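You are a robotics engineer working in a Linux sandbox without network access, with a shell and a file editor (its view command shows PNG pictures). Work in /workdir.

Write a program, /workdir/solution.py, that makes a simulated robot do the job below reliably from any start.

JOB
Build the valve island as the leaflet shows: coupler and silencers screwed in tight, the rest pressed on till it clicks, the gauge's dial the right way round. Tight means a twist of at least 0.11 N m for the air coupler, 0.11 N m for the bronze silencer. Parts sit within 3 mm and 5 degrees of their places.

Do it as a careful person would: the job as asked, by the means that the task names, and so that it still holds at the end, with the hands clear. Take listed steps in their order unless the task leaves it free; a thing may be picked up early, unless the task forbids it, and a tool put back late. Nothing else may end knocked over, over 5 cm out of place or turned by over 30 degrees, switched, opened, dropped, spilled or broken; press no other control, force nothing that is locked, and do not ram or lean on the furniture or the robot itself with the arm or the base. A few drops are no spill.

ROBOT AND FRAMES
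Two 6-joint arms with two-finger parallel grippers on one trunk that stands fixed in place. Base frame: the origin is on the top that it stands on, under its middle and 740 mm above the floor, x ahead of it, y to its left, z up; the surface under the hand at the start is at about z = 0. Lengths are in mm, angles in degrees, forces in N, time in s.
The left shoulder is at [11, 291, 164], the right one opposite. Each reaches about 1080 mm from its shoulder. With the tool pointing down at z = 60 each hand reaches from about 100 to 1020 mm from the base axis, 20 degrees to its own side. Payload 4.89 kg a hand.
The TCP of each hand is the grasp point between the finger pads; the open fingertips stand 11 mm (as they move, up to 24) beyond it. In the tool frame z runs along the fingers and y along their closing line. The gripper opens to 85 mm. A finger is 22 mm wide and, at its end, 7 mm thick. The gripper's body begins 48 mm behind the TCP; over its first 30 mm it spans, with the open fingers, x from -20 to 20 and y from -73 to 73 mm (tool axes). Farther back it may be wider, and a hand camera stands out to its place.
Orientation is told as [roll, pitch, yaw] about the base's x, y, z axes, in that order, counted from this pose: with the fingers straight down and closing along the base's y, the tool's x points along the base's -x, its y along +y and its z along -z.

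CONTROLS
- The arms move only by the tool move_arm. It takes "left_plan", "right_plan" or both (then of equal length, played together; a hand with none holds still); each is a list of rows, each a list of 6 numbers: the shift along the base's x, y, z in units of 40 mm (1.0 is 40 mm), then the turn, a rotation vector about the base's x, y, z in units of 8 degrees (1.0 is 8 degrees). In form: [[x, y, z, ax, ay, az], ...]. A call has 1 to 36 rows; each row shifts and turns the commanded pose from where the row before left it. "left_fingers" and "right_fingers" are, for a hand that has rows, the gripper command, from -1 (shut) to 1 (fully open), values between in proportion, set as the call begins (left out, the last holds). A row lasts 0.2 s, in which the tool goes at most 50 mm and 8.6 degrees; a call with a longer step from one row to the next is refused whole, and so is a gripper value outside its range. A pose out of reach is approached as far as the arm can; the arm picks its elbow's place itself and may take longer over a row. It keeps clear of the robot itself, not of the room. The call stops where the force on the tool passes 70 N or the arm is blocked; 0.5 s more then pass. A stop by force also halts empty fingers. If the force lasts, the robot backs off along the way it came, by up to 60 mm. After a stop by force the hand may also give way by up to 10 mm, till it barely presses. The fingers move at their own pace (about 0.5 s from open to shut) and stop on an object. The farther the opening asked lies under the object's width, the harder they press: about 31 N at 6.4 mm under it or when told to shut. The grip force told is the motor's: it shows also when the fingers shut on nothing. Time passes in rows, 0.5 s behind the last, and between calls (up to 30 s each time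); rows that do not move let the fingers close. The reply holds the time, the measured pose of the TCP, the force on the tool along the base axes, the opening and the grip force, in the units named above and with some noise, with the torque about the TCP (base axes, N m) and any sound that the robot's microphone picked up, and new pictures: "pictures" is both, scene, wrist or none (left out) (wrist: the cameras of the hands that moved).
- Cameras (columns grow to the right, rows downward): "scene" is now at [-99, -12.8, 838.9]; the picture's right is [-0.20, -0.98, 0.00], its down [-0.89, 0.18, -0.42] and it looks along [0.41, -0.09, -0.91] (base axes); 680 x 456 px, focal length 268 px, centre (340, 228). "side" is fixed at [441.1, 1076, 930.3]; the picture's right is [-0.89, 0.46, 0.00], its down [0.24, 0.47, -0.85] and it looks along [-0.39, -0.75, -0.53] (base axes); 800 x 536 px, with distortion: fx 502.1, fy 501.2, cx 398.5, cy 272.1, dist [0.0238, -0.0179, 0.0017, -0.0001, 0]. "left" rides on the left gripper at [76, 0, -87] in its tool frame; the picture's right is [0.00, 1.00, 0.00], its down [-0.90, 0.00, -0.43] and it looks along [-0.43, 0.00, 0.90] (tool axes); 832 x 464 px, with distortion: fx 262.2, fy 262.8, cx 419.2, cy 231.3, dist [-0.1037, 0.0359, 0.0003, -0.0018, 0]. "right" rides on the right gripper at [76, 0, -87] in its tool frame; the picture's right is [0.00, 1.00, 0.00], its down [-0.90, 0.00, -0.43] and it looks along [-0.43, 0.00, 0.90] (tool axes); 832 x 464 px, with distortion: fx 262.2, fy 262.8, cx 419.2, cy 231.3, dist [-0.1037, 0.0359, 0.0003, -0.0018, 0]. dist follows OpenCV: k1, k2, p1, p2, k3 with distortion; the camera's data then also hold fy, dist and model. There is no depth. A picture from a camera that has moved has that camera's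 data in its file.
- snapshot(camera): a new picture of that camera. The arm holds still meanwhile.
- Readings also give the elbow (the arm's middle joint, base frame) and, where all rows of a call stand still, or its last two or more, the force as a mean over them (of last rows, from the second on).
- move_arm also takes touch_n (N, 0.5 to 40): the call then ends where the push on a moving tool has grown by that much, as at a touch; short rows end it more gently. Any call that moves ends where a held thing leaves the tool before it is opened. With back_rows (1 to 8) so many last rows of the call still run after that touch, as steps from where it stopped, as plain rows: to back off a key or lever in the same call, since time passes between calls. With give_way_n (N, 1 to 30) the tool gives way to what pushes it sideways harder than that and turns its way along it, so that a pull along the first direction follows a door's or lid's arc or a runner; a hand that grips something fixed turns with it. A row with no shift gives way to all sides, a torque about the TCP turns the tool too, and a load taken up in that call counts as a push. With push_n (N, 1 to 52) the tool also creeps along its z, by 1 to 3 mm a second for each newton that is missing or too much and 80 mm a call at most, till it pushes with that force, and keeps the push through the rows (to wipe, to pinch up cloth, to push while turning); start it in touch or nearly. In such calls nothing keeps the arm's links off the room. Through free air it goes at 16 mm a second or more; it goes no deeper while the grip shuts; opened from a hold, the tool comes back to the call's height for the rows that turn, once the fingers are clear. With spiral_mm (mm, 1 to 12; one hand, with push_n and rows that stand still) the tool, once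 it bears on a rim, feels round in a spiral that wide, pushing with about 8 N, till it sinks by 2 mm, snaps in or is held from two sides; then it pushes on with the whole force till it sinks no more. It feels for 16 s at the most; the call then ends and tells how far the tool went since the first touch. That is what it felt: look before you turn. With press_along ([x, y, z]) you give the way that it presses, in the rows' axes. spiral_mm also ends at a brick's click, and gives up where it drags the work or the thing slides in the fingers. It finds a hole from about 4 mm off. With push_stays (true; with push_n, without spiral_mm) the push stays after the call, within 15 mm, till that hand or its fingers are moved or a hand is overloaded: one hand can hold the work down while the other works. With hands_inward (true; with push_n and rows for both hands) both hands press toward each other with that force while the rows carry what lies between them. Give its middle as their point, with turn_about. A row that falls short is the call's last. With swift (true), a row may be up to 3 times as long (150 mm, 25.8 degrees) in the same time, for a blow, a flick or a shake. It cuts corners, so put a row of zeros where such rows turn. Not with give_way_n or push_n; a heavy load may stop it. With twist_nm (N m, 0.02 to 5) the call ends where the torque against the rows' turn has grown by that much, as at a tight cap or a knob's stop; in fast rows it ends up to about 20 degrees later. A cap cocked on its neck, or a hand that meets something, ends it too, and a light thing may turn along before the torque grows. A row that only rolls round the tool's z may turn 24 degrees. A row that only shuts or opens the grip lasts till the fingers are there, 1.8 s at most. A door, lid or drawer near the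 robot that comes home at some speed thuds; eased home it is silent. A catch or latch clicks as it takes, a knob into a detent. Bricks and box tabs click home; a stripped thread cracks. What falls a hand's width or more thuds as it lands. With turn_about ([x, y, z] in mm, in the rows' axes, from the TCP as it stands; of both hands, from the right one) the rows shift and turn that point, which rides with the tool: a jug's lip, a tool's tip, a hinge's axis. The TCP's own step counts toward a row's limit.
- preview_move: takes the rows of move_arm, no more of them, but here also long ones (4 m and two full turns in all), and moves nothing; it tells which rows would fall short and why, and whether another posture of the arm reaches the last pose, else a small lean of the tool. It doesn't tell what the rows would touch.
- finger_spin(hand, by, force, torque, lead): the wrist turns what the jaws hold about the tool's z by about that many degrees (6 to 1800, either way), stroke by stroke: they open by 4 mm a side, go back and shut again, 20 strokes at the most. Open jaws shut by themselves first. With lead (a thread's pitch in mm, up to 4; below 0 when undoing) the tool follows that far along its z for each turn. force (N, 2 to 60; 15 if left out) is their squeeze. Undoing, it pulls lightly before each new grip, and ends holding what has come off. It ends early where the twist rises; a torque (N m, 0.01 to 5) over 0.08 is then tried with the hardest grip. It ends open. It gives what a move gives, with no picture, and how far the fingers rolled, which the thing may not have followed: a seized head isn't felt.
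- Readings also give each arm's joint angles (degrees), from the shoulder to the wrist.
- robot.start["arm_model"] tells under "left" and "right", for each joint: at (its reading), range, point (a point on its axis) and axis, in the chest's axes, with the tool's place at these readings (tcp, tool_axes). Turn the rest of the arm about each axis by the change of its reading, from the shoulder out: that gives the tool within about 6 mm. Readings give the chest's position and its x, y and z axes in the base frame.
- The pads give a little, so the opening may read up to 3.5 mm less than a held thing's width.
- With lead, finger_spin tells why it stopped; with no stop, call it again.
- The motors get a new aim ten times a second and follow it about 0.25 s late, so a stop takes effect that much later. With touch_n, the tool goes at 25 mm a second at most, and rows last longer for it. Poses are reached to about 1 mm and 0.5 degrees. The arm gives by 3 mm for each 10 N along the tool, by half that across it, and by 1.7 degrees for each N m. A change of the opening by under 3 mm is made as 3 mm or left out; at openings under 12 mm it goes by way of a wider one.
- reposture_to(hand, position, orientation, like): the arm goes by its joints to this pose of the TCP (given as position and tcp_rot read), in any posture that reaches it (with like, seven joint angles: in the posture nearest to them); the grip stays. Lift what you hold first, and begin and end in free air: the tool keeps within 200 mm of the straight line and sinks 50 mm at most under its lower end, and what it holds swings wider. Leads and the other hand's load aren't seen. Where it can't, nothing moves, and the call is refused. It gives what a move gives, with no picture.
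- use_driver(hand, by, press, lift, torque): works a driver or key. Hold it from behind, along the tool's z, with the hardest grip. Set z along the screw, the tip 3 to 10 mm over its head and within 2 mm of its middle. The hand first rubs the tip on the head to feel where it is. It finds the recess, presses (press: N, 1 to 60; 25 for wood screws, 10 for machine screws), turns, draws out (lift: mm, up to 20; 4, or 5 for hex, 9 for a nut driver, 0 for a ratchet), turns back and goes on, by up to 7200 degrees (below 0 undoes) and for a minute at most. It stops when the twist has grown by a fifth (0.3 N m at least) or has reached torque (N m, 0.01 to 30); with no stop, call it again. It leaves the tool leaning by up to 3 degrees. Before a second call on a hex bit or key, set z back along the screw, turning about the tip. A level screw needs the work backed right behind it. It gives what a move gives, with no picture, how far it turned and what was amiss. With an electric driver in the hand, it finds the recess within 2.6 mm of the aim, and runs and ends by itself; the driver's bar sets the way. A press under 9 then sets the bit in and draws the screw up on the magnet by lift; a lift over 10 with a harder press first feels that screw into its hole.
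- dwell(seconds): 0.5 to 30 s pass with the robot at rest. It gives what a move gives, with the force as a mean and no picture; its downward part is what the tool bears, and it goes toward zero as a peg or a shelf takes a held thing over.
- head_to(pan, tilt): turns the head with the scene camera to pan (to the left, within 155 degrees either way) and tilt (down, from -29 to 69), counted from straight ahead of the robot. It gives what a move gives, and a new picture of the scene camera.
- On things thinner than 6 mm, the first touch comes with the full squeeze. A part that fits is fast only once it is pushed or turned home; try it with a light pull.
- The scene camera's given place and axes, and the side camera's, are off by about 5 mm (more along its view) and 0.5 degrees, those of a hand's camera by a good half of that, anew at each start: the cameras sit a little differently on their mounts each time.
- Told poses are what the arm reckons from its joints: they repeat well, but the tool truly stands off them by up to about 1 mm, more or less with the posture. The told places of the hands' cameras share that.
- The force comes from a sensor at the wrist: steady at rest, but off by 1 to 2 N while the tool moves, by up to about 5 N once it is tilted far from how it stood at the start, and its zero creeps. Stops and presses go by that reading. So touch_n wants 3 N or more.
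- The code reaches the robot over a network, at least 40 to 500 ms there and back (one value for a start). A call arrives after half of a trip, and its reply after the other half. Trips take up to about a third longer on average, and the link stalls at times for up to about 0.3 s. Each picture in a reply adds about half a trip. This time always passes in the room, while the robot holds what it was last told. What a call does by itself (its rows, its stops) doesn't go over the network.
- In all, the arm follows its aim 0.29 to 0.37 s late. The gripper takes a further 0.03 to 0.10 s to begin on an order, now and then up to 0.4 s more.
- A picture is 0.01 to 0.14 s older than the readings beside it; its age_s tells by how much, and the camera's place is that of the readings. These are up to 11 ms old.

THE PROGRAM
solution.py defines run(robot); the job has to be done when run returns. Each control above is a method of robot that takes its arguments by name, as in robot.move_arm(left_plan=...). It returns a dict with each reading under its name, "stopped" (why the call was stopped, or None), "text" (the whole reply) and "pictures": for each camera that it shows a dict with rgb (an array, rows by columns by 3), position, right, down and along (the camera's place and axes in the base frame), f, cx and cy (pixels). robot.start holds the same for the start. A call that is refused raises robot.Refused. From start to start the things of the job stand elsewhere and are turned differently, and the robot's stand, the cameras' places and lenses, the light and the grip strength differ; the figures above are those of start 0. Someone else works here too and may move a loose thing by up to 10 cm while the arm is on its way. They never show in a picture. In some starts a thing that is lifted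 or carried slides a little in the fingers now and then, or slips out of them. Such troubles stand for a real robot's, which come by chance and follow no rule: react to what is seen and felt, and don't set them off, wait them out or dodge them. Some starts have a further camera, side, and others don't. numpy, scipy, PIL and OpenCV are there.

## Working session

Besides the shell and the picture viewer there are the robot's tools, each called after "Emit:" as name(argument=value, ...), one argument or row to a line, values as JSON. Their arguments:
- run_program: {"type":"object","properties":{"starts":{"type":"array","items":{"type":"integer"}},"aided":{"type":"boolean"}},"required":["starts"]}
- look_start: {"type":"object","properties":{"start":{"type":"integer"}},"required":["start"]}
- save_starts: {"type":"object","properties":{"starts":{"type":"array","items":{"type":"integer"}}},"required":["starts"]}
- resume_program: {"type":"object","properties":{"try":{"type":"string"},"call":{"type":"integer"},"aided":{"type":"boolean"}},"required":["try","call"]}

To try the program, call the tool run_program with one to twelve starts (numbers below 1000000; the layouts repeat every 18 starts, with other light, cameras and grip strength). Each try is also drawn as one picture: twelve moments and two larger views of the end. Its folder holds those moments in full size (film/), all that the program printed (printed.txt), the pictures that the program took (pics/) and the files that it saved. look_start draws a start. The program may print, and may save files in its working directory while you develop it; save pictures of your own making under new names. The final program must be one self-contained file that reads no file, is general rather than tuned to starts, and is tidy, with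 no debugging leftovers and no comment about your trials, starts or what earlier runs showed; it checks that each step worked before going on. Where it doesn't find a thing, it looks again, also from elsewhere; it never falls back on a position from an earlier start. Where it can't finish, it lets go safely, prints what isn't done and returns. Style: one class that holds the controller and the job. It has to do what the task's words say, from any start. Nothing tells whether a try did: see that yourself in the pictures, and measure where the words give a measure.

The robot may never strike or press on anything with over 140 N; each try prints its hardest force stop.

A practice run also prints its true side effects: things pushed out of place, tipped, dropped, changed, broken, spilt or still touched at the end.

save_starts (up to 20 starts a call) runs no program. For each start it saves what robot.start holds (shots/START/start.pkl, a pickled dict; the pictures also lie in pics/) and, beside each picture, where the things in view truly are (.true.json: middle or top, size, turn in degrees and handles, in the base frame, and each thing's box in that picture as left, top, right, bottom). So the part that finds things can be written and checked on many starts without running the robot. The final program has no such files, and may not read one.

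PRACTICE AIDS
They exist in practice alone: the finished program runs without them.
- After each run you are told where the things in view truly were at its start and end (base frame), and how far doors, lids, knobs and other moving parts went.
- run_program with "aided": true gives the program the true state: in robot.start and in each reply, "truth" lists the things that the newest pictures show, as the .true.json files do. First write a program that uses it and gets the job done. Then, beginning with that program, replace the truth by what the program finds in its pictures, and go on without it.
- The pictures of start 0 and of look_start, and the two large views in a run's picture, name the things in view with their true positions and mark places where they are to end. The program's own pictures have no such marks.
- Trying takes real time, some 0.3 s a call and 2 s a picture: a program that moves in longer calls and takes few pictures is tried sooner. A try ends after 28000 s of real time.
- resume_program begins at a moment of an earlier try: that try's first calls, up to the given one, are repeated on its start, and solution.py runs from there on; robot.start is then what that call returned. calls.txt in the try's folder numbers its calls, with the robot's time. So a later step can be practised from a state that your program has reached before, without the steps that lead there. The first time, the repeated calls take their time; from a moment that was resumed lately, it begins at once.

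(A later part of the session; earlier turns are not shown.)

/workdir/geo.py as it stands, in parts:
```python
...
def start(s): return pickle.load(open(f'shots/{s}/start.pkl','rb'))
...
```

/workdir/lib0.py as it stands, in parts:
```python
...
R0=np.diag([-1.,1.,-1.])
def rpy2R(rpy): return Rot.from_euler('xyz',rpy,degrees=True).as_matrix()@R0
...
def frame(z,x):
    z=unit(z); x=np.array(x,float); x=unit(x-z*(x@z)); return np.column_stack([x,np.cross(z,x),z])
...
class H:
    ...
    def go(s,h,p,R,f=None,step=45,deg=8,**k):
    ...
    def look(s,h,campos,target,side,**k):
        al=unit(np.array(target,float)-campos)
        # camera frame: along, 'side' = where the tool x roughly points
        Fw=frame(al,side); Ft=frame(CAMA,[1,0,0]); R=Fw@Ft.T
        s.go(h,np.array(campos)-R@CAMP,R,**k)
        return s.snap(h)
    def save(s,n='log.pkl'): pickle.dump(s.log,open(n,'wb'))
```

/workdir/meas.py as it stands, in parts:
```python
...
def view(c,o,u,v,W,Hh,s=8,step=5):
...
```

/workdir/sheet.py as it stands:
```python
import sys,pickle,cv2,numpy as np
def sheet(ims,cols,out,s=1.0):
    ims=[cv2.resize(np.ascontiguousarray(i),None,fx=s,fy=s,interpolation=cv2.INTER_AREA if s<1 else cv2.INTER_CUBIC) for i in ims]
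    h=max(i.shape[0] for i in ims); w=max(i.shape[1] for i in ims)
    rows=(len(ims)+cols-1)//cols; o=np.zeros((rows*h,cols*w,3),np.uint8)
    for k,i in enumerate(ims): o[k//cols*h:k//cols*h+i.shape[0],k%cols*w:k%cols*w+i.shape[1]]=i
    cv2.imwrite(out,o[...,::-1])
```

View /workdir/v/a.png

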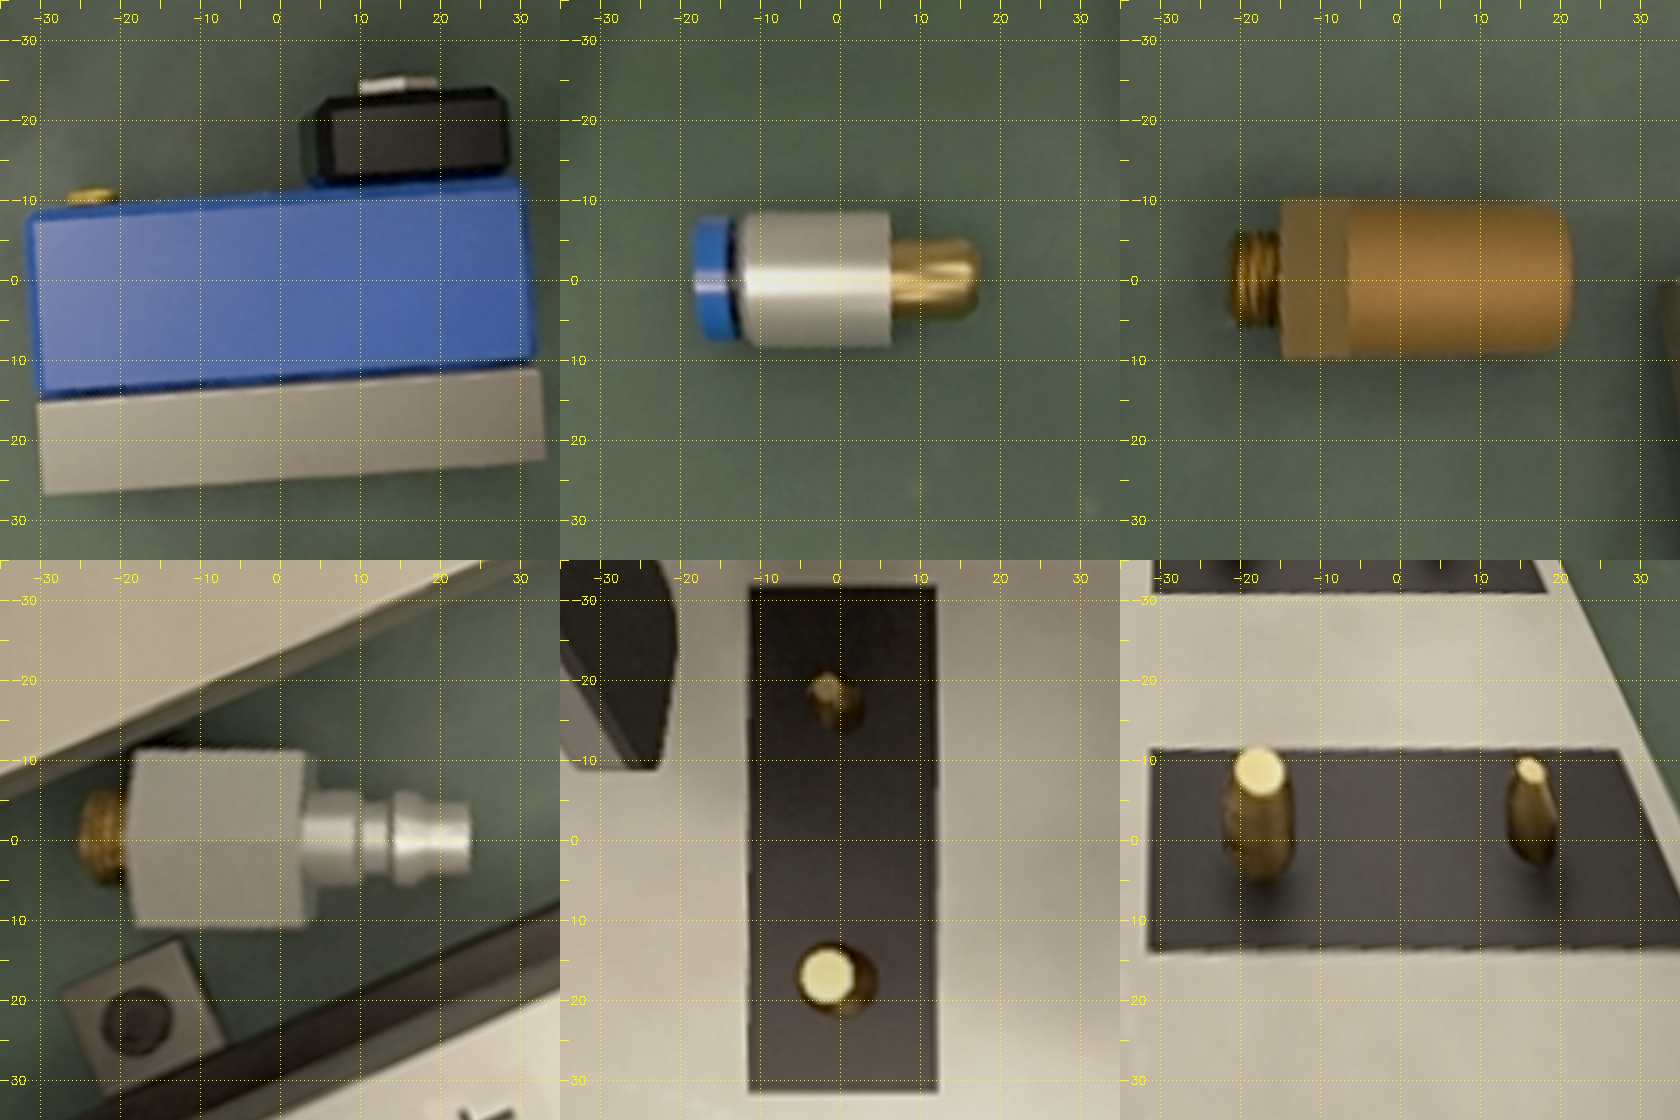

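```bash
cd /workdir; cat > ex1.py <<'EOF'
def run(robot):
    s=H(robot)
    def L(name,cp,tg,side=(-1,0,0)):
        s.look('right',np.array(cp,float),tg,side); s.log[-1]=(name,)+s.log[-1][1:3]+({k:v for k,v in s.last.items() if k!='pictures'},)
    def Rz(a): return Rot.from_euler('z',a,degrees=True).as_matrix()@R0
    s.go('right',[400,-250,330],R0)
    s.go('left',[380,150,300],Rz(0),f=1)
    L('a',[380,-110,360],[380,150,340],(0,0,1))
    s.go('left',[380,150,300],Rz(90),f=1)
    L('a',[380,-110,360],[380,150,340],(0,0,1))
    s.go('left',[380,150,300],Rz(90),f=-0.43); s.go('left',[380,150,300],Rz(90))
    L('a',[380,-30,330],[380,150,330],(0,0,1))
    s.go('left',[380,150,300],Rz(0))
    L('a',[380,-30,330],[380,150,330],(0,0,1))
    s.go('right',[400,-250,330],R0)
    s.go('left',[380,350,300],Rz(0))
    L('a',[380,-110,420],[300,350,420],(0,0,1))
    s.go('right',[400,-250,330],R0)
    for rows in ([[0,0,-1,0,0,0],[-5,-3,-3,0,0,0]],[[0,0,0,0,0,15],[0,0,0,0,0,15]],[[20,0,0,0,0,0]],[[0,0,-2,0,0,0],[0,0,0,0,-8,0],[-3,-3,0,0,0,0]],[[0,0,-1,0,0,0]],[[-8,6,-3,0,0,0]],[[0,0,-9,0,0,0]]):
        r=robot.preview_move(right_plan=rows); print({k:v for k,v in r.items() if k!='truth'})
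    s.save()
EOF
cat lib0.py ex1.py > solution.py
```

```text
(no output)
```

Emit:
run_program(
  starts=[0],
)

```text
start 0: the program ran to its end; ended at 51 s after 26 calls; force stops 0; side effects: none; picture: runs/004_start0/film.png
truly, at the start (base frame, mm): air coupler middle [323.0, -284.0, 11.0], turned -114.0 degrees; bronze silencer middle [362.0, -370.0, 34.0], turned 90.0 degrees; bronze silencer middle [416.0, -442.0, 10.0], turned -100.0 degrees; orange solenoid valve middle [469.0, 284.0, 12.0], turned 149.0 degrees; blue solenoid valve middle [173.0, 204.0, 12.0], turned -28.0 degrees; green solenoid valve middle [198.0, 305.0, 12.0], turned -121.0 degrees; blue solenoid valve middle [297.0, 220.0, 12.0], turned 127.0 degrees; green solenoid valve middle [436.0, 116.0, 12.0], turned 88.0 degrees; push-in fitting middle [452.0, -46.0, 8.0], turned -101.0 degrees; push-in fitting middle [424.0, -262.0, 8.0], turned -7.0 degrees; push-in fitting middle [480.0, -349.0, 8.0], turned -180.0 degrees; push-in fitting middle [160.0, -204.0, 8.0], turned -142.0 degrees; push-in fitting middle [349.0, -506.0, 8.0], turned 113.0 degrees; pressure gauge middle [300.0, -417.0, 28.0], turned -90.0 degrees; leaflet middle [618.0, -62.0, 133.0], turned -88.0 degrees
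truly, at the end (base frame, mm): air coupler middle [323.0, -284.0, 11.0], turned -114.0 degrees; bronze silencer middle [362.0, -370.0, 34.0], turned 90.0 degrees; bronze silencer middle [416.0, -442.0, 10.0], turned -100.0 degrees; orange solenoid valve middle [469.0, 284.0, 12.0], turned 149.0 degrees; blue solenoid valve middle [173.0, 204.0, 12.0], turned -28.0 degrees; green solenoid valve middle [198.0, 305.0, 12.0], turned -121.0 degrees; blue solenoid valve middle [297.0, 220.0, 12.0], turned 127.0 degrees; green solenoid valve middle [436.0, 116.0, 12.0], turned 88.0 degrees; push-in fitting middle [452.0, -46.0, 8.0], turned -101.0 degrees; push-in fitting middle [424.0, -262.0, 8.0], turned -7.0 degrees; push-in fitting middle [480.0, -349.0, 8.0], turned -180.0 degrees; push-in fitting middle [160.0, -204.0, 8.0], turned -142.0 degrees; push-in fitting middle [349.0, -506.0, 8.0], turned 113.0 degrees; pressure gauge middle [300.0, -417.0, 28.0], turned -90.0 degrees; thumb nut middle [310.0, 552.0, 151.0], turned -90.0 degrees; burnt punch middle [280.0, 405.0, 35.0], turned 90.0 degrees
p 23.9 t 34.9
go right [360.9  -0.4 388.8] -> [3.605e+02 2.000e-01 3.899e+02] [179.7, 64.8, 99.3] stop None J [11.3, 25.5, 0.0, 107.4, -50.6, 25.3, -94.1] F [-4.5, -1.0, -0.2] gap 85.3 t 40.8
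go right [ 400 -250  330] -> [ 400.  -250.3  329.5] [-0.2, 0.1, -0.1] stop None J [6.0, -18.6, 0.0, 107.8, 89.1, 90.2, 6.1] F [0.1, -0.3, -0.2] gap 85.3 t 47.0
{'stopped': None, 'text': "right hand would fall short: row 2 (row 2: the arm would meet the robot's body; short by 31.0 mm and 0.0 degrees; no clear posture reaches the last pose from here; it does with the tool turned by [-15.0, 0.0, 0.0] degrees about the base axes)", 'right hand would fall short': "row 2 (row 2: the arm would meet the robot's body; short by 31.0 mm and 0.0 degrees; no clear posture reaches the last pose from here; it does with the tool turned by [-15.0, 0.0, 0.0] degrees about the base axes)", 'pictures': {}}
{'stopped': None, 'text': 'right hand would fall short: row 2 (row 2: joint 6 at its end (1 is at the shoulder); short by 1.0 mm and 58.0 degrees; another posture of the arm reaches the last pose)', 'right hand would fall short': 'row 2 (row 2: joint 6 at its end (1 is at the shoulder); short by 1.0 mm and 58.0 degrees; another posture of the arm reaches the last pose)', 'pictures': {}}
{'stopped': None, 'text': 'right hand would fall short: row 1 (row 1: joint 3 at its end (1 is at the shoulder); short by 338.0 mm and 0.0 degrees; no clear posture reaches the last pose from here)', 'right hand would fall short': 'row 1 (row 1: joint 3 at its end (1 is at the shoulder); short by 338.0 mm and 0.0 degrees; no clear posture reaches the last pose from here)', 'pictures': {}}
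{'stopped': None, 'text': "right hand would fall short: row 3 (row 3: the arm would meet the robot's body; short by 167.0 mm and 0.0 degrees; no clear posture reaches the last pose from here; it does with the tool turned by [-13.0, 0.0, -27.0] degrees about the base axes)", 'right hand would fall short': "row 3 (row 3: the arm would meet the robot's body; short by 167.0 mm and 0.0 degrees; no clear posture reaches the last pose from here; it does with the tool turned by [-13.0, 0.0, -27.0] degrees about the base axes)", 'pictures': {}}
{'stopped': None, 'text': 'every row is in reach', 'every row is in reach': '', 'pictures': {}}
{'stopped': None, 'text': 'every row is in reach', 'every row is in reach': '', 'pictures': {}}
{'stopped': None, 'text': 'every row is in reach', 'every row is in reach': '', 'pictures': {}}
```

```bash
cd /workdir; cat > m2.py <<'EOF'
from meas import *
from lib0 import rpy2R
L=pickle.load(open('runs/004_start0/log.pkl','rb'))
x=np.array([-2.37,2.59,4.25,0.17,-0.2,0.04])
from scipy.spatial.transform import Rotation as Rot
def cam(k):
    c=dict(L[k][2]); R=np.column_stack([c['right'],c['down'],c['along']])@np.array([[0,1,0],[-0.9033,0,-0.4291],[-0.4291,0,0.9033]])
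    dR=R@Rot.from_rotvec(x[3:6],degrees=True).as_matrix()@R.T
    c['position']=c['position']+R@x[:3]
    for n in('right','down','along'): c[n]=dR@c[n]
    return c
ims=[]
for k,(ax_,off,W,s) in enumerate([(0,0,280,2.5),(1,-10,280,2.5),(1,-11,140,5),(0,-12,140,5)]):
    p=np.array(L[k][3]['left_position']); R=rpy2R(L[k][3]['left_tcp_rot'])
    ims.append(view(cam(k),p+[0,off,0]-R[:,2]*(100 if W>200 else 30),R[:,ax_],R[:,2],W,W,s,10))
sheet(ims,2,'v/a.png')
save('v/b.png',L[4][2]['rgb'])
EOF
python3 m2.py
```

```text
(no output)
```

View /workdir/v/a.png

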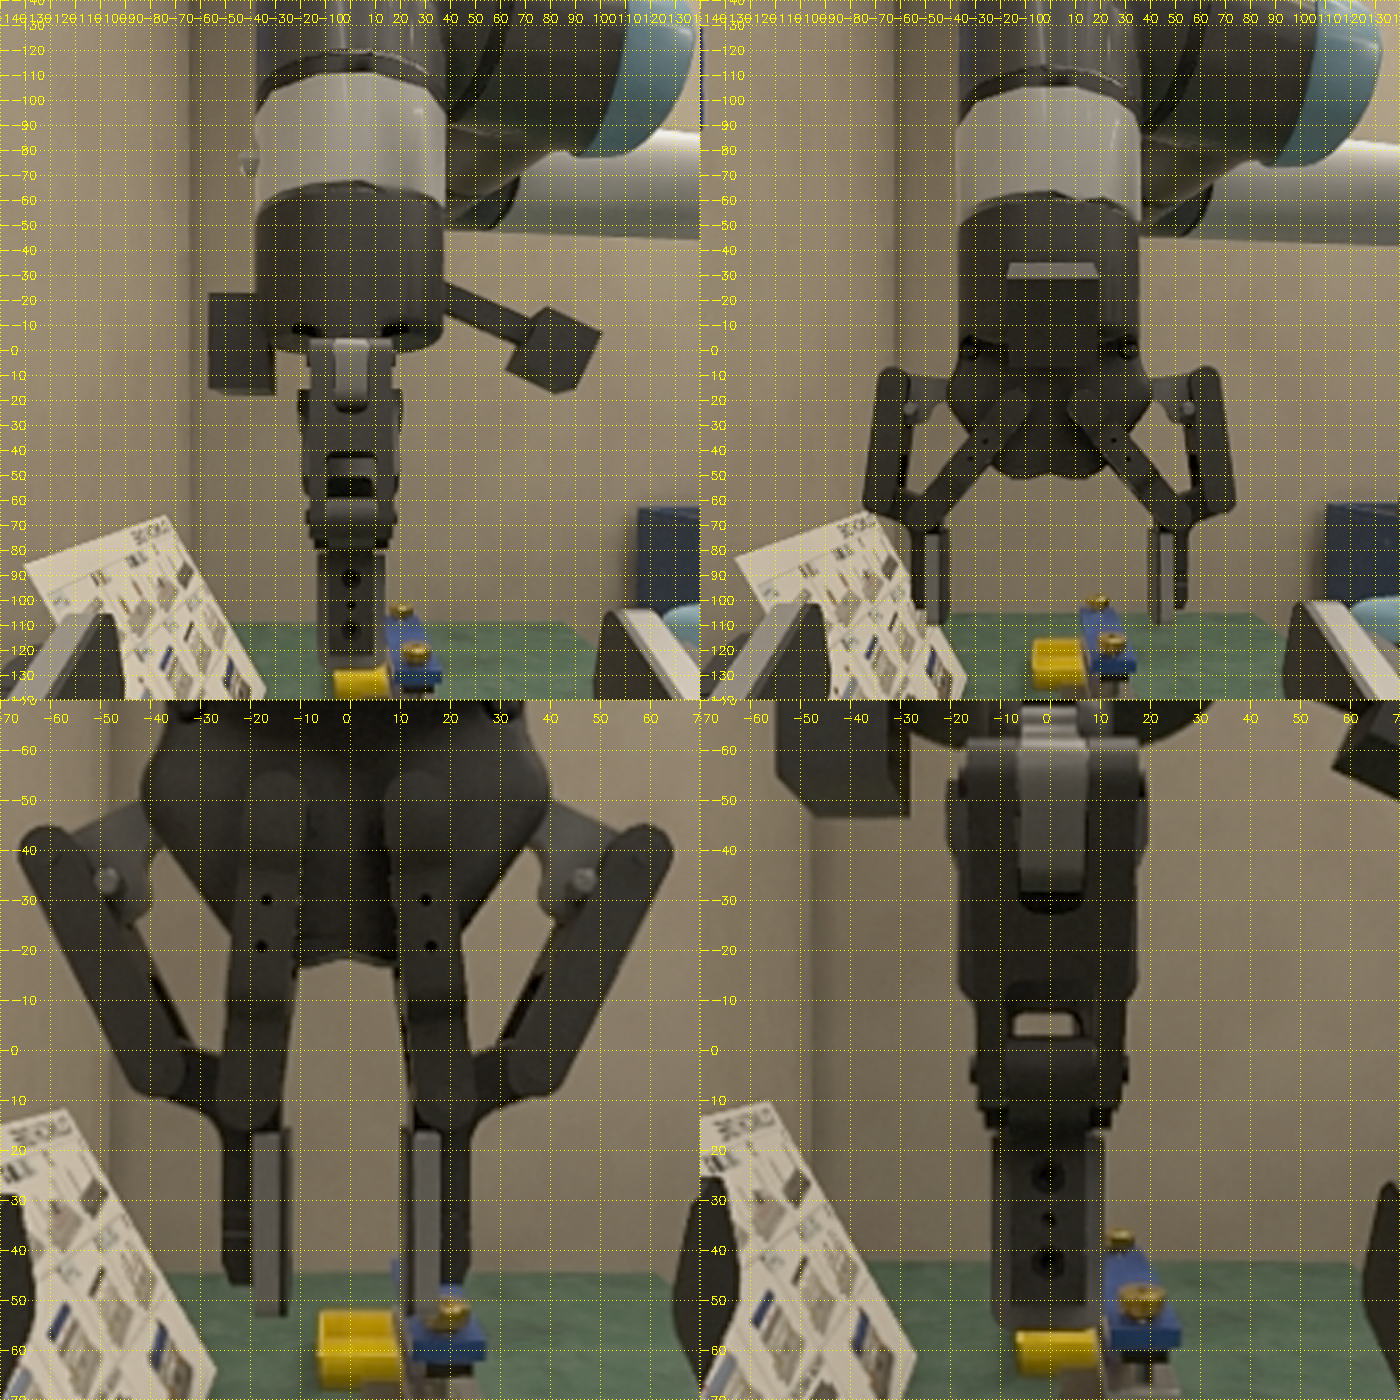

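```bash
cd /workdir; cat > kin0.py <<'EOF'
SIDE={'left':-1.0,'right':1.0}
def fk(h,q):
    m=SIDE[h]; q=np.radians(q); Z=np.array([0,0,1.])
    e=np.array([np.cos(q[0]),m*np.sin(q[0]),0]); n=np.array([-np.sin(q[0]),m*np.cos(q[0]),0])
    B=np.array([60,-420*m,164.])
    d=lambda a:np.sin(a)*e+np.cos(a)*Z
    b=q[1]+q[2]-q[3]; z1=d(b); e1=d(b+np.pi/2)
    W=B+134*n+425*d(q[1])+392*d(q[1]+q[2])+100*e1
    z=np.cos(q[4])*n-np.sin(q[4])*z1; y0=np.sin(q[4])*n+np.cos(q[4])*z1
    x=-np.cos(q[5])*e1+np.sin(q[5])*y0
    return W+242*z,np.column_stack([x,np.cross(z,x),z])
def ik(h,p,R):
    m=SIDE[h]; M=np.array([1,m,1]); z=R[:,2]*M; x=R[:,0]*M; W=np.array(p)*M-242*z-[60,-420,164]
    r=np.hypot(W[0],W[1])
    if r<135: return None
    q1=np.arctan2(W[1],W[0])-np.arcsin(134/r); e=np.array([np.cos(q1),np.sin(q1),0]); n=np.array([-e[1],e[0],0])
    q5=np.arccos(z@n); b=np.arctan2(-z@e,-z[2]); z1=np.sin(b)*e+[0,0,np.cos(b)]; e1=np.cos(b)*e-[0,0,np.sin(b)]
    V=W-100*e1; u,v=V@e,V[2]; c=(u*u+v*v-425**2-392**2)/(2*425*392)
    if abs(c)>1: return None
    q3=np.arccos(c); q2=np.arctan2(u,v)-np.arctan2(392*np.sin(q3),425+392*c)
    q6=np.arctan2(x@(np.sin(q5)*n+np.cos(q5)*z1),-x@e1)
    return np.degrees([q1,q2,q3,q2+q3-b,q5,q6])
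EOF
python3 -c "
from lib0 import *
exec(open('kin0.py').read())
import re
L=[pickle.load(open(f'shots/{s}/start.pkl','rb')) for s in range(0,18,3)]+[l[3] for l in pickle.load(open('runs/004_start0/log.pkl','rb'))]
np.set_printoptions(suppress=True,precision=1)
for d in L:
  for h in SIDE:
    q=np.delete(d[h+'_joint angles'],2); p,R=fk(h,q); Rt=rpy2R(d[h+'_tcp_rot'])
    print(h,p-d[h+'_position'],Rot.from_matrix(R@Rt.T).as_rotvec(degrees=True),ik(h,d[h+'_position'],Rt)-q)
"
```

```text
left [-0.2 -0.4 -0.6] [0.  0.1 0. ] [-0.  -0.1  0.   0.1  0.  -0. ]
right [ 0.  -0.   0.1] [ 0.  0. -0.] [-0.  -0.   0.   0.1 -0.  -0. ]
left [-0.2 -0.1 -0.8] [-0.   0.1 -0. ] [-0.  -0.  -0.1  0.   0.  -0. ]
right [-0.2  0.2 -0.1] [-0.  0.  0.] [-0.  0. -0. -0.  0. -0.]
left [ 0.2 -0.3  0.7] [-0.  -0.1  0. ] [-0.   0.   0.1 -0.   0.  -0. ]
right [-0.3  0.2 -0.5] [0.  0.1 0. ] [-0.  -0.  -0.   0.1  0.  -0. ]
left [ 0.3 -0.1 -0.8] [-0. -0.  0.] [-0.  -0.1 -0.  -0.1  0.  -0. ]
right [ 0.2 -0.1  0.3] [ 0.  -0.1  0. ] [ 0.   0.  -0.  -0.1  0.   0. ]
left [-0.  -0.   0.4] [-0.  0. -0.] [-0.   0.   0.1  0.1  0.  -0. ]
right [-0.1  0.1  0.2] [ 0. -0.  0.] [ 0.  0. -0.  0.  0.  0.]
left [ 0.2 -0.3 -0.2] [-0. -0. -0.] [-0. -0.  0. -0.  0. -0.]
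right [-0.1 -0.3  0.2] [ 0.  -0.  -0.1] [ 0.   0.  -0.   0.   0.  -0.1]
left [-0.4 -0.3  0. ] [-0. -0. -0.] [-0.1  0.  -0.   0.   0.  -0.1]
right [ 0.1 -0.4  0.5] [ 0.   0.  -0.1] [  0.1   0.1  -0.1 360.1  -0.1   0.1]
left [-0.  -0.3  0.3] [ 0.  -0.  -0.1] [-0.1 -0.   0.1  0.  -0.   0. ]
right [ 0.3 -0.5  0.2] [ 0.  -0.  -0.1] [  0.1   0.   -0.  360.   -0.   -0. ]
left [-0.2 -0.2  0.1] [ 0. -0. -0.] [-0.1 -0.   0.   0.  -0.  -0.1]
right [0.1 0.1 0. ] [-0.   0.   0.1] [  0.   -0.    0.  360.    0.   -0.1]
left [-0.3 -0.3  0.3] [-0. -0. -0.] [-0.1  0.   0.  -0.  -0.  -0.1]
right [ 0.  -0.1 -0.2] [-0. -0.  0.] [  0.  -0.   0. 360.   0.  -0.]
left [ 0.   0.1 -0.2] [0.  0.1 0. ] [-0.  -0.1  0.   0.  -0.  -0. ]
right [-0.3 -0.5  0.2] [ 0.1 -0.1 -0. ] [  0.    0.1  -0.1 359.9  -0.   -0.1]
```

```bash
cd /workdir; cat > lib1.py <<'EOF'
np.set_printoptions(suppress=True,precision=2)
def Rz(a): return Rot.from_euler('z',a,degrees=True).as_matrix()
def tip(g): return -33+math.sqrt(57.5**2-(g/2-5.7)**2)
def fcmd(g): return g/42.5-1
def brief(tag,r,h):
    t=r['text'].split('\n'); t=[l for l in t if not l.startswith(('left_','right_','chest','head','time_s')) or l.startswith(h) and not ('joint' in l or 'elbow' in l)]
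    print(tag,'|',' | '.join(l.replace(h+'_','') for l in t),'| t',r.get('time_s'))
class X(H):
    def mv(s,h,p,R,f=None,step=45,deg=8,quiet=False,**k):
        rows=s.rows(h,p,R,step,deg)
        while rows:
            a={h+'_plan':rows[:36]}; rows=rows[36:]
            if f is not None: a[h+'_fingers']=fcmd(f)
            s.last=s.r.move_arm(**a,**k)
            if s.last['stopped']: break
        if not quiet: brief('mv',s.last,h)
        return s.last
    def at(s,h,p,R,**k):
        s.mv(h,p,R,quiet=True,**k); s.mv(h,p,R,quiet=True)
    def still(s,h,n=2,f=None,**k):
        a={h+'_plan':[[0]*6]*n}
        if f is not None: a[h+'_fingers']=fcmd(f)
        s.last=s.r.move_arm(**a,**k); brief('still %s %s'%(f,k),s.last,h); return s.last
    def rel(s,h,d,n=1,rot=(0,0,0),**k):
        s.last=s.r.move_arm(**{h+'_plan':[[x/n/40 for x in d]+[x/n/8 for x in rot]]*n},**k); brief('rel %s %s'%(d,k),s.last,h); return s.last
    def spin(s,h,**k):
        s.last=s.r.finger_spin(hand=h,**k); brief('spin %s'%k,s.last,h); return s.last
    def tr(s,name):
        print('   truth',[(t['centre'],t['yaw'],t['tilt']) for t in s.last.get('truth',[]) if name in t['name']])
    def pic(s,h,name=None):
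        r=s.r.snapshot(camera=h); s.log.append((name,h,r['pictures'][h],{k:v for k,v in s.last.items() if k!='pictures'}))
        if name: print('   truth',[(t['centre'],t['yaw'],t['tilt']) for t in r.get('truth',[]) if name in t['name'] and np.linalg.norm(np.array(t['centre'])-s.last[h+'_position'])<110])
        s.save()
EOF
cat > ex1.py <<'EOF'
def run(robot):
    s=X(robot); h='right'
    s.mv('left',[400,420,350],R0,quiet=True)
    R=R0
    s.at(h,[362,-370,150],R,f=40); s.at(h,[362,-370,24+24],R); s.pic(h,'silencer')
    s.still(h,3,f=0); s.mv(h,[362,-370,120],R); s.pic(h,'silencer')
    s.at(h,[278,-238,120],R); s.at(h,[278,-238,36+35+5],R); s.pic(h,'silencer')
    s.rel(h,[0,0,-15],10,touch_n=4); s.pic(h,'silencer')
    s.still(h,3,push_n=8); s.pic(h,'silencer')
    for i in range(3):
        s.spin(h,by=1800,lead=1.5,torque=0.2); s.pic(h,'silencer')
        if s.last['stopped']: break
    s.still(h,3,f=40); s.rel(h,[0,0,60],3); s.pic(h,'silencer')
    # gauge
    s.at(h,[300,-417,130],R,f=55); s.at(h,[300,-417,28+23],R); s.pic(h,'gauge')
    s.still(h,3,f=0); s.mv(h,[300,-417,150],R); s.pic(h,'gauge')
    R=Rz(20)@R0
    s.at(h,[344,58,150],R); s.at(h,[344,58,36+42+5],R); s.pic(h,'gauge')
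    s.rel(h,[0,0,-25],16,touch_n=4); s.pic(h,'gauge')
    for n in (8,14,20,30): s.still(h,5,push_n=n)
    s.pic(h,'gauge')
    s.rel(h,[0,0,0],10,rot=(0,0,-20)); s.pic(h,'gauge')
    s.still(h,5,push_n=30);s.pic(h,'gauge')
    for i in range(5): s.rel(h,[0,0,2.5],2)
    s.pic(h,'gauge')
    s.still(h,3,f=55); s.rel(h,[0,0,60],3); s.pic(h,'gauge')
EOF
cat lib0.py lib1.py ex1.py > solution.py
```

```text
(no output)
```

Emit:
run_program(
  starts=[0],
  aided=true,
)

```text
start 0: the program ran to its end; ended at 176 s after 58 calls; force stops 0; side effects: none; picture: runs/005_start0/film.png
truly, at the start (base frame, mm): air coupler middle [323.0, -284.0, 11.0], turned -114.0 degrees; bronze silencer middle [362.0, -370.0, 34.0], turned 90.0 degrees; bronze silencer middle [416.0, -442.0, 10.0], turned -100.0 degrees; orange solenoid valve middle [469.0, 284.0, 12.0], turned 149.0 degrees; blue solenoid valve middle [173.0, 204.0, 12.0], turned -28.0 degrees; green solenoid valve middle [198.0, 305.0, 12.0], turned -121.0 degrees; blue solenoid valve middle [297.0, 220.0, 12.0], turned 127.0 degrees; green solenoid valve middle [436.0, 116.0, 12.0], turned 88.0 degrees; push-in fitting middle [452.0, -46.0, 8.0], turned -101.0 degrees; push-in fitting middle [424.0, -262.0, 8.0], turned -7.0 degrees; push-in fitting middle [480.0, -349.0, 8.0], turned -180.0 degrees; push-in fitting middle [160.0, -204.0, 8.0], turned -142.0 degrees; push-in fitting middle [349.0, -506.0, 8.0], turned 113.0 degrees; pressure gauge middle [300.0, -417.0, 28.0], turned -90.0 degrees; leaflet middle [618.0, -62.0, 133.0], turned -88.0 degrees
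truly, at the end (base frame, mm): air coupler middle [323.0, -284.0, 11.0], turned -114.0 degrees; bronze silencer middle [278.0, -238.0, 50.0], turned 93.0 degrees; bronze silencer middle [416.0, -442.0, 10.0], turned -100.0 degrees; orange solenoid valve middle [469.0, 284.0, 12.0], turned 149.0 degrees; blue solenoid valve middle [173.0, 204.0, 12.0], turned -28.0 degrees; green solenoid valve middle [198.0, 305.0, 12.0], turned -121.0 degrees; blue solenoid valve middle [297.0, 220.0, 12.0], turned 127.0 degrees; green solenoid valve middle [436.0, 116.0, 12.0], turned 88.0 degrees; push-in fitting middle [452.0, -46.0, 8.0], turned -101.0 degrees; push-in fitting middle [424.0, -262.0, 8.0], turned -7.0 degrees; push-in fitting middle [480.0, -349.0, 8.0], turned -180.0 degrees; push-in fitting middle [160.0, -204.0, 8.0], turned -142.0 degrees; push-in fitting middle [349.0, -506.0, 8.0], turned 113.0 degrees; pressure gauge middle [344.0, 58.0, 44.0], turned -70.0 degrees; thumb nut middle [310.0, 552.0, 151.0], turned -90.0 degrees; leaflet middle [618.0, -62.0, 133.0], turned -88.0 degrees
5.3, 18.2] | wrist_torque: [-0.07, 0.05, 0.57] | finger_gap: 32.8 | grip_force: 30.7 | right joints allow a turn about the tool's z of: [130.0, -220.0] | t 158.5
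   truth [([344.0, 58.0, 44.0], -70.0, 0)]
still None {'push_n': 30} | position: [345.8, 58.3, 62.2] | tcp_rot: [-0.1, -0.3, 0.7] | wrist_force: [0.2, -7.8, 28.8] | mean force: [0.33, -7.6, 27.24] | wrist_torque: [-0.13, 0.08, 0.31] | finger_gap: 32.8 | grip_force: 31.0 | right joints allow a turn about the tool's z of: [130.0, -220.0] | t 161.4
   truth [([344.0, 58.0, 44.0], -70.0, 0)]
rel [0, 0, 2.5] {} | position: [345.8, 58.3, 62.1] | tcp_rot: [-0.1, -0.2, 0.6] | wrist_force: [0.7, -6.8, 24.2] | wrist_torque: [-0.13, -0.05, 0.32] | finger_gap: 32.8 | grip_force: 30.6 | right joints allow a turn about the tool's z of: [130.0, -220.0] | t 163.7
rel [0, 0, 2.5] {} | position: [345.8, 58.3, 62.1] | tcp_rot: [0.0, -0.2, 0.5] | wrist_force: [2.1, -6.2, 19.2] | wrist_torque: [-0.01, 0.0, 0.24] | finger_gap: 32.8 | grip_force: 30.8 | right joints allow a turn about the tool's z of: [130.0, -220.0] | t 165.3
rel [0, 0, 2.5] {} | position: [345.8, 58.3, 62.1] | tcp_rot: [0.0, -0.2, 0.5] | wrist_force: [3.7, -4.2, 11.5] | wrist_torque: [0.0, -0.07, 0.27] | finger_gap: 32.8 | grip_force: 30.9 | right joints allow a turn about the tool's z of: [130.0, -220.0] | t 166.9
rel [0, 0, 2.5] {} | position: [345.8, 58.3, 62.1] | tcp_rot: [0.0, -0.1, 0.5] | wrist_force: [4.7, -3.3, 6.6] | wrist_torque: [0.05, -0.08, 0.25] | finger_gap: 32.8 | grip_force: 31.3 | right joints allow a turn about the tool's z of: [130.0, -220.0] | t 168.5
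rel [0, 0, 2.5] {} | position: [345.8, 58.3, 62.1] | tcp_rot: [0.0, -0.1, 0.5] | wrist_force: [5.8, -1.8, 1.6] | wrist_torque: [0.05, -0.1, 0.27] | finger_gap: 32.8 | grip_force: 30.9 | right joints allow a turn about the tool's z of: [130.0, -220.0] | t 170.1
   truth [([344.0, 58.0, 44.0], -70.0, 0)]
still 55 {} | position: [345.8, 58.3, 62.1] | tcp_rot: [0.0, -0.1, 0.5] | wrist_force: [0.2, -0.3, -0.1] | mean force: [0.18, -0.38, -0.04] | wrist_torque: [0.03, 0.01, 0.02] | finger_gap: 55.1 | grip_force: 0.1 | right joints allow a turn about the tool's z of: [130.0, -220.0] | t 173.3
rel [0, 0, 60] {} | position: [343.8, 58.0, 121.1] | tcp_rot: [0.0, -0.1, 0.0] | wrist_force: [0.2, -0.2, -0.7] | wrist_torque: [0.01, 0.02, 0.0] | finger_gap: 55.1 | grip_force: 0.0 | right joints allow a turn about the tool's z of: [130.0, -220.0] | t 175.1
   truth [([344.0, 58.0, 44.0], -70.0, 0)]
```

```bash
cd /workdir; cat $(ls -d runs/* | tail -1)/printed.txt | cut -c1-520
```

```text
   truth [([362.0, -370.0, 34.0], 90.0, 0), ([416.0, -442.0, 10.0], -100.0, 91)]
still 0 {} | position: [361.8, -370.6, 47.6] | tcp_rot: [-0.1, 0.1, 0.1] | wrist_force: [0.4, -0.2, 0.4] | mean force: [0.39, -0.03, 0.43] | wrist_torque: [0.07, 0.05, 0.03] | finger_gap: 22.1 | grip_force: 30.9 | right joints allow a turn about the tool's z of: [190.0, -150.0] | t 12.4
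mv | position: [362.4, -369.7, 119.5] | tcp_rot: [0.3, -0.2, 0.1] | wrist_force: [-0.5, -0.2, -0.7] | wrist_torque: [-0.01, -0.06, 0.01] | finger_gap: 22.1 | grip_force: 30.7 | right joints allow a turn about the tool's z of: [190.0, -150.0] | t 14.0
   truth [([363.0, -370.0, 106.0], 90.0, 0)]
   truth [([279.0, -238.0, 63.0], 89.0, 0)]
rel [0, 0, -15] {'touch_n': 4} | position: [278.0, -237.9, 68.0] | tcp_rot: [0.0, 0.1, -0.4] | wrist_force: [0.6, 0.1, 0.4] | wrist_torque: [0.06, 0.14, 0.03] | finger_gap: 22.1 | grip_force: 30.7 | right joints allow a turn about the tool's z of: [160.0, -180.0] | stopped in row 7 (right hand): the force on the tool changed by as much as was asked; the commanded pose now lies on the row's line, as far along as the tool got | t 24.1
   truth [([278.0, -238.0, 54.0], 88.0, 0)]
still None {'push_n': 8} | position: [278.0, -237.9, 68.0] | tcp_rot: [-0.1, 0.0, -0.4] | wrist_force: [-6.1, -0.1, 10.4] | mean force: [-4.64, -0.34, 8.1] | wrist_torque: [0.03, 0.24, 0.02] | finger_gap: 22.1 | grip_force: 30.6 | right joints allow a turn about the tool's z of: [160.0, -180.0] | t 26.8
   truth [([278.0, -238.0, 54.0], 88.0, 0)]
spin {'by': 1800, 'lead': 1.5, 'torque': 0.2} | position: [277.8, -237.8, 65.0] | tcp_rot: [0.1, -0.7, -139.6] | wrist_force: [0.4, -0.5, -0.1] | mean force: [0.31, -0.39, -0.63] | wrist_torque: [0.06, 0.05, 0.02] | finger_gap: 32.5 | grip_force: 0.1 | fingers rolled: 1040.0 | strokes: 7 | t 90.5
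   truth [([278.0, -238.0, 50.0], 128.0, 0)]
spin {'by': 1800, 'lead': 1.5, 'torque': 0.2} | position: [277.9, -237.6, 64.6] | tcp_rot: [-0.1, 0.4, 59.1] | wrist_force: [0.1, -0.5, -0.4] | mean force: [0.07, -0.6, -0.19] | wrist_torque: [0.06, 0.03, 0.03] | finger_gap: 32.5 | grip_force: 0.1 | fingers rolled: 27.0 | strokes: 2 | stopped: the twist at the wrist rose to the torque asked for | t 113.2
   truth [([278.0, -238.0, 50.0], 93.0, 0)]
still 40 {} | position: [277.8, -237.7, 64.5] | tcp_rot: [-0.1, 0.4, 59.1] | wrist_force: [0.2, -0.8, -0.3] | mean force: [0.07, -0.7, -0.22] | wrist_torque: [0.11, 0.03, 0.02] | finger_gap: 40.3 | grip_force: 0.1 | right joints allow a turn about the tool's z of: [220.0, -120.0] | t 116.0
rel [0, 0, 60] {} | position: [278.0, -237.8, 124.5] | tcp_rot: [-0.2, 0.4, 59.1] | wrist_force: [0.3, -0.3, -0.6] | wrist_torque: [0.06, 0.05, 0.01] | finger_gap: 40.3 | grip_force: 0.1 | right joints allow a turn about the tool's z of: [220.0, -120.0] | t 117.7
   truth [([278.0, -238.0, 50.0], 93.0, 0)]
   truth [([300.0, -417.0, 28.0], -90.0, 0)]
still 0 {} | position: [300.0, -416.7, 50.7] | tcp_rot: [-0.2, -0.3, -0.3] | wrist_force: [0.0, -0.5, 0.6] | mean force: [0.09, -0.49, 0.65] | wrist_torque: [0.07, 0.03, 0.02] | finger_gap: 32.8 | grip_force: 30.8 | right joints allow a turn about the tool's z of: [200.0, -140.0] | t 128.7
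mv | position: [299.5, -417.7, 149.6] | tcp_rot: [-0.2, 0.2, 0.1] | wrist_force: [0.2, -0.6, -1.1] | wrist_torque: [0.05, 0.04, 0.0] | finger_gap: 32.8 | grip_force: 31.2 | right joints allow a turn about the tool's z of: [200.0, -140.0] | t 130.5
   truth [([299.0, -418.0, 127.0], -89.0, 1)]
   truth [([344.0, 58.0, 60.0], -70.0, 0)]
rel [0, 0, -25] {'touch_n': 4} | position: [344.0, 58.5, 67.8] | tcp_rot: [0.1, 0.0, 20.0] | wrist_force: [0.4, -0.3, 0.8] | wrist_torque: [0.06, 0.05, 0.02] | finger_gap: 32.8 | grip_force: 30.9 | right joints allow a turn about the tool's z of: [150.0, -200.0] | stopped in row 12 (right hand): the force on the tool changed by as much as was asked; the commanded pose now lies on the row's line, as far along as the tool got | t 145.1
   truth [([344.0, 58.0, 45.0], -70.0, 0)]
still None {'push_n': 8} | position: [344.0, 58.6, 67.6] | tcp_rot: [0.1, 0.0, 20.0] | wrist_force: [-0.7, -1.8, 7.2] | mean force: [-0.72, -1.65, 6.32] | wrist_torque: [0.07, 0.11, 0.03] | finger_gap: 32.8 | grip_force: 30.8 | right joints allow a turn about the tool's z of: [150.0, -200.0] | t 148.0
still None {'push_n': 14} | position: [344.0, 58.7, 67.5] | tcp_rot: [0.0, 0.0, 20.0] | wrist_force: [-2.2, -3.3, 13.0] | mean force: [-1.98, -3.25, 12.44] | wrist_torque: [-0.02, 0.12, 0.03] | finger_gap: 32.8 | grip_force: 30.4 | right joints allow a turn about the tool's z of: [150.0, -200.0] | t 150.2
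still None {'push_n': 20} | position: [343.7, 58.2, 66.5] | tcp_rot: [0.1, 0.0, 20.0] | wrist_force: [-3.5, -4.8, 17.1] | mean force: [-3.45, -4.91, 17.63] | wrist_torque: [0.01, 0.08, 0.04] | finger_gap: 32.8 | grip_force: 30.9 | right joints allow a turn about the tool's z of: [150.0, -200.0] | heard: snap | t 152.4
still None {'push_n': 30} | position: [343.7, 58.2, 66.5] | tcp_rot: [0.1, 0.0, 20.0] | wrist_force: [-5.8, -7.3, 29.6] | mean force: [-5.3, -6.83, 27.73] | wrist_torque: [-0.1, 0.18, 0.02] | finger_gap: 32.8 | grip_force: 31.3 | right joints allow a turn about the tool's z of: [150.0, -200.0] | t 154.6
   truth [([344.0, 58.0, 44.0], -70.0, 0)]
rel [0, 0, 0] {} | position: [345.8, 58.3, 62.3] | tcp_rot: [-0.1, -0.2, 1.1] | wrist_force: [0.6, -5.3, 18.2] | wrist_torque: [-0.07, 0.05, 0.57] | finger_gap: 32.8 | grip_force: 30.7 | right joints allow a turn about the tool's z of: [130.0, -220.0] | t 158.5
   truth [([344.0, 58.0, 44.0], -70.0, 0)]
still None {'push_n': 30} | position: [345.8, 58.3, 62.2] | tcp_rot: [-0.1, -0.3, 0.7] | wrist_force: [0.2, -7.8, 28.8] | mean force: [0.33, -7.6, 27.24] | wrist_torque: [-0.13, 0.08, 0.31] | finger_gap: 32.8 | grip_force: 31.0 | right joints allow a turn about the tool's z of: [130.0, -220.0] | t 161.4
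   truth [([344.0, 58.0, 44.0], -70.0, 0)]
rel [0, 0, 2.5] {} | position: [345.8, 58.3, 62.1] | tcp_rot: [-0.1, -0.2, 0.6] | wrist_force: [0.7, -6.8, 24.2] | wrist_torque: [-0.13, -0.05, 0.32] | finger_gap: 32.8 | grip_force: 30.6 | right joints allow a turn about the tool's z of: [130.0, -220.0] | t 163.7
rel [0, 0, 2.5] {} | position: [345.8, 58.3, 62.1] | tcp_rot: [0.0, -0.2, 0.5] | wrist_force: [2.1, -6.2, 19.2] | wrist_torque: [-0.01, 0.0, 0.24] | finger_gap: 32.8 | grip_force: 30.8 | right joints allow a turn about the tool's z of: [130.0, -220.0] | t 165.3
rel [0, 0, 2.5] {} | position: [345.8, 58.3, 62.1] | tcp_rot: [0.0, -0.2, 0.5] | wrist_force: [3.7, -4.2, 11.5] | wrist_torque: [0.0, -0.07, 0.27] | finger_gap: 32.8 | grip_force: 30.9 | right joints allow a turn about the tool's z of: [130.0, -220.0] | t 166.9
rel [0, 0, 2.5] {} | position: [345.8, 58.3, 62.1] | tcp_rot: [0.0, -0.1, 0.5] | wrist_force: [4.7, -3.3, 6.6] | wrist_torque: [0.05, -0.08, 0.25] | finger_gap: 32.8 | grip_force: 31.3 | right joints allow a turn about the tool's z of: [130.0, -220.0] | t 168.5
rel [0, 0, 2.5] {} | position: [345.8, 58.3, 62.1] | tcp_rot: [0.0, -0.1, 0.5] | wrist_force: [5.8, -1.8, 1.6] | wrist_torque: [0.05, -0.1, 0.27] | finger_gap: 32.8 | grip_force: 30.9 | right joints allow a turn about the tool's z of: [130.0, -220.0] | t 170.1
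   truth [([344.0, 58.0, 44.0], -70.0, 0)]
still 55 {} | position: [345.8, 58.3, 62.1] | tcp_rot: [0.0, -0.1, 0.5] | wrist_force: [0.2, -0.3, -0.1] | mean force: [0.18, -0.38, -0.04] | wrist_torque: [0.03, 0.01, 0.02] | finger_gap: 55.1 | grip_force: 0.1 | right joints allow a turn about the tool's z of: [130.0, -220.0] | t 173.3
rel [0, 0, 60] {} | position: [343.8, 58.0, 121.1] | tcp_rot: [0.0, -0.1, 0.0] | wrist_force: [0.2, -0.2, -0.7] | wrist_torque: [0.01, 0.02, 0.0] | finger_gap: 55.1 | grip_force: 0.0 | right joints allow a turn about the tool's z of: [130.0, -220.0] | t 175.1
   truth [([344.0, 58.0, 44.0], -70.0, 0)]
```

```bash
cd /workdir; cat >> lib1.py <<'EOF'
Z=np.array([0,0,1.])
def hd(a): return np.array([math.cos(math.radians(a)),math.sin(math.radians(a)),0])
def tilted(lean,t,camup):
    t=math.radians(t); z=-(math.sin(t)*lean+math.cos(t)*Z); x=(math.sin(t)*Z-math.cos(t)*lean)*(1 if camup else -1)
    return frame(z,x)
EOF
cat > ex1.py <<'EOF'
def run(robot):
    s=X(robot)
    s.mv('right',[400,-350,300],R0,quiet=True)
    h='left'
    # valve
    w=hd(130.7); u=hd(40.7); c=np.array([297,220,0.])
    R=tilted(w,35,False); tp=c-w*15+Z*10; p=tp-R[:,2]*tip(64)
    s.mv(h,[350,220,250],R0,quiet=True); s.mv(h,p+Z*150,R,quiet=True)
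    s.at(h,p-R[:,2]*50,R); s.at(h,p,R); s.pic(h,'valve')
    s.still(h,3,f=0); s.mv(h,p+Z*70,R); s.pic(h,'valve')
    w2=hd(90); R=tilted(w2,55,True); tp=np.array([297,220,10.5]); p=tp-R[:,2]*tip(64)
    s.mv(h,p+Z*70,R); s.pic(h,'valve'); s.at(h,p+Z*5,R); s.rel(h,[0,0,-12],8,touch_n=3); s.pic(h,'valve')
    s.still(h,3,f=85); s.rel(h,list(-R[:,2]*50),2); s.mv(h,[297,220,150],R); s.pic(h,'valve')
    R=R0; s.at(h,[297,222,120],R,f=45); s.pic(h,'valve')
    t=[t for t in robot.snapshot(camera=h)['truth'] if 'blue sol' in t['name'] and t['tilt']<10][0]; print(t)
    R=Rz(t['yaw']+90)@R0 if abs(t['yaw']+90)<30 else R0
    s.at(h,t['centre'][:2]+[100],R); s.at(h,t['centre'][:2]+[14+24],R); s.pic(h,'valve'); s.still(h,3,f=0); s.rel(h,[0,0,90],3); s.pic(h,'valve')
    R=R0; s.at(h,[330,-40,130],R); s.at(h,[330,-40,36+38+14],R); s.pic(h,'valve')
    s.rel(h,[0,0,-20],10,touch_n=4); s.pic(h,'valve')
    for n in (8,14,20,26,32):
        s.still(h,5,push_n=n)
        if 'heard' in s.last: break
    s.pic(h,'valve'); s.rel(h,[0,0,n*0.3],2); s.rel(h,[0,0,2],2)
    s.still(h,3,f=36); s.rel(h,[0,0,70],3); s.pic(h,'valve')
    s.mv(h,[400,400,300],R0,quiet=True)
    # fitting
    h='right'; a=hd(79); c=np.array([452,-46,0.])
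    R=tilted(a,35,False); tp=c+a*(-17+19)+Z*7.6; p=tp-R[:,2]*tip(16)
    s.mv(h,[400,-100,250],R0,quiet=True); s.mv(h,p+Z*150,R,f=32,quiet=True); s.at(h,p-R[:,2]*40,R); s.at(h,p,R); s.pic(h,'fitting')
    s.still(h,3,f=0); s.mv(h,p+Z*120,R); s.pic(h,'fitting')
    l=hd(60); R=tilted(l,55,True); tp=np.array([300,-330,9+19])-l*0.4; p=tp-R[:,2]*tip(16)
    s.mv(h,p+Z*100,R); s.at(h,p+Z*14,R); s.pic(h,'fitting'); s.rel(h,[0,0,-18],12,touch_n=4); s.pic(h,'fitting')
    s.still(h,3,f=32); s.rel(h,list(-R[:,2]*50),2); s.pic(h,'fitting'); s.mv(h,[300,-330,150],R0); R=R0
    s.at(h,[300,-330,24+24],R); s.pic(h,'fitting'); s.still(h,3,f=0); s.rel(h,[0,0,90],3); s.pic(h,'fitting')
    s.at(h,[271.2,-40,140],R); s.at(h,[271.2,-40,64+15],R); s.pic(h,'fitting')
    s.rel(h,[0,0,-20],10,touch_n=4); s.pic(h,'fitting')
    for n in (8,12,16,20,26,32):
        s.still(h,5,push_n=n)
        if 'heard' in s.last: break
    s.pic(h,'fitting'); s.rel(h,[0,0,n*0.3],2); s.rel(h,[0,0,2],2)
    s.still(h,3,f=30); s.rel(h,[0,0,70],3); s.pic(h,'fitting')
EOF
cat lib0.py lib1.py ex1.py > solution.py
```

```text
(no output)
```

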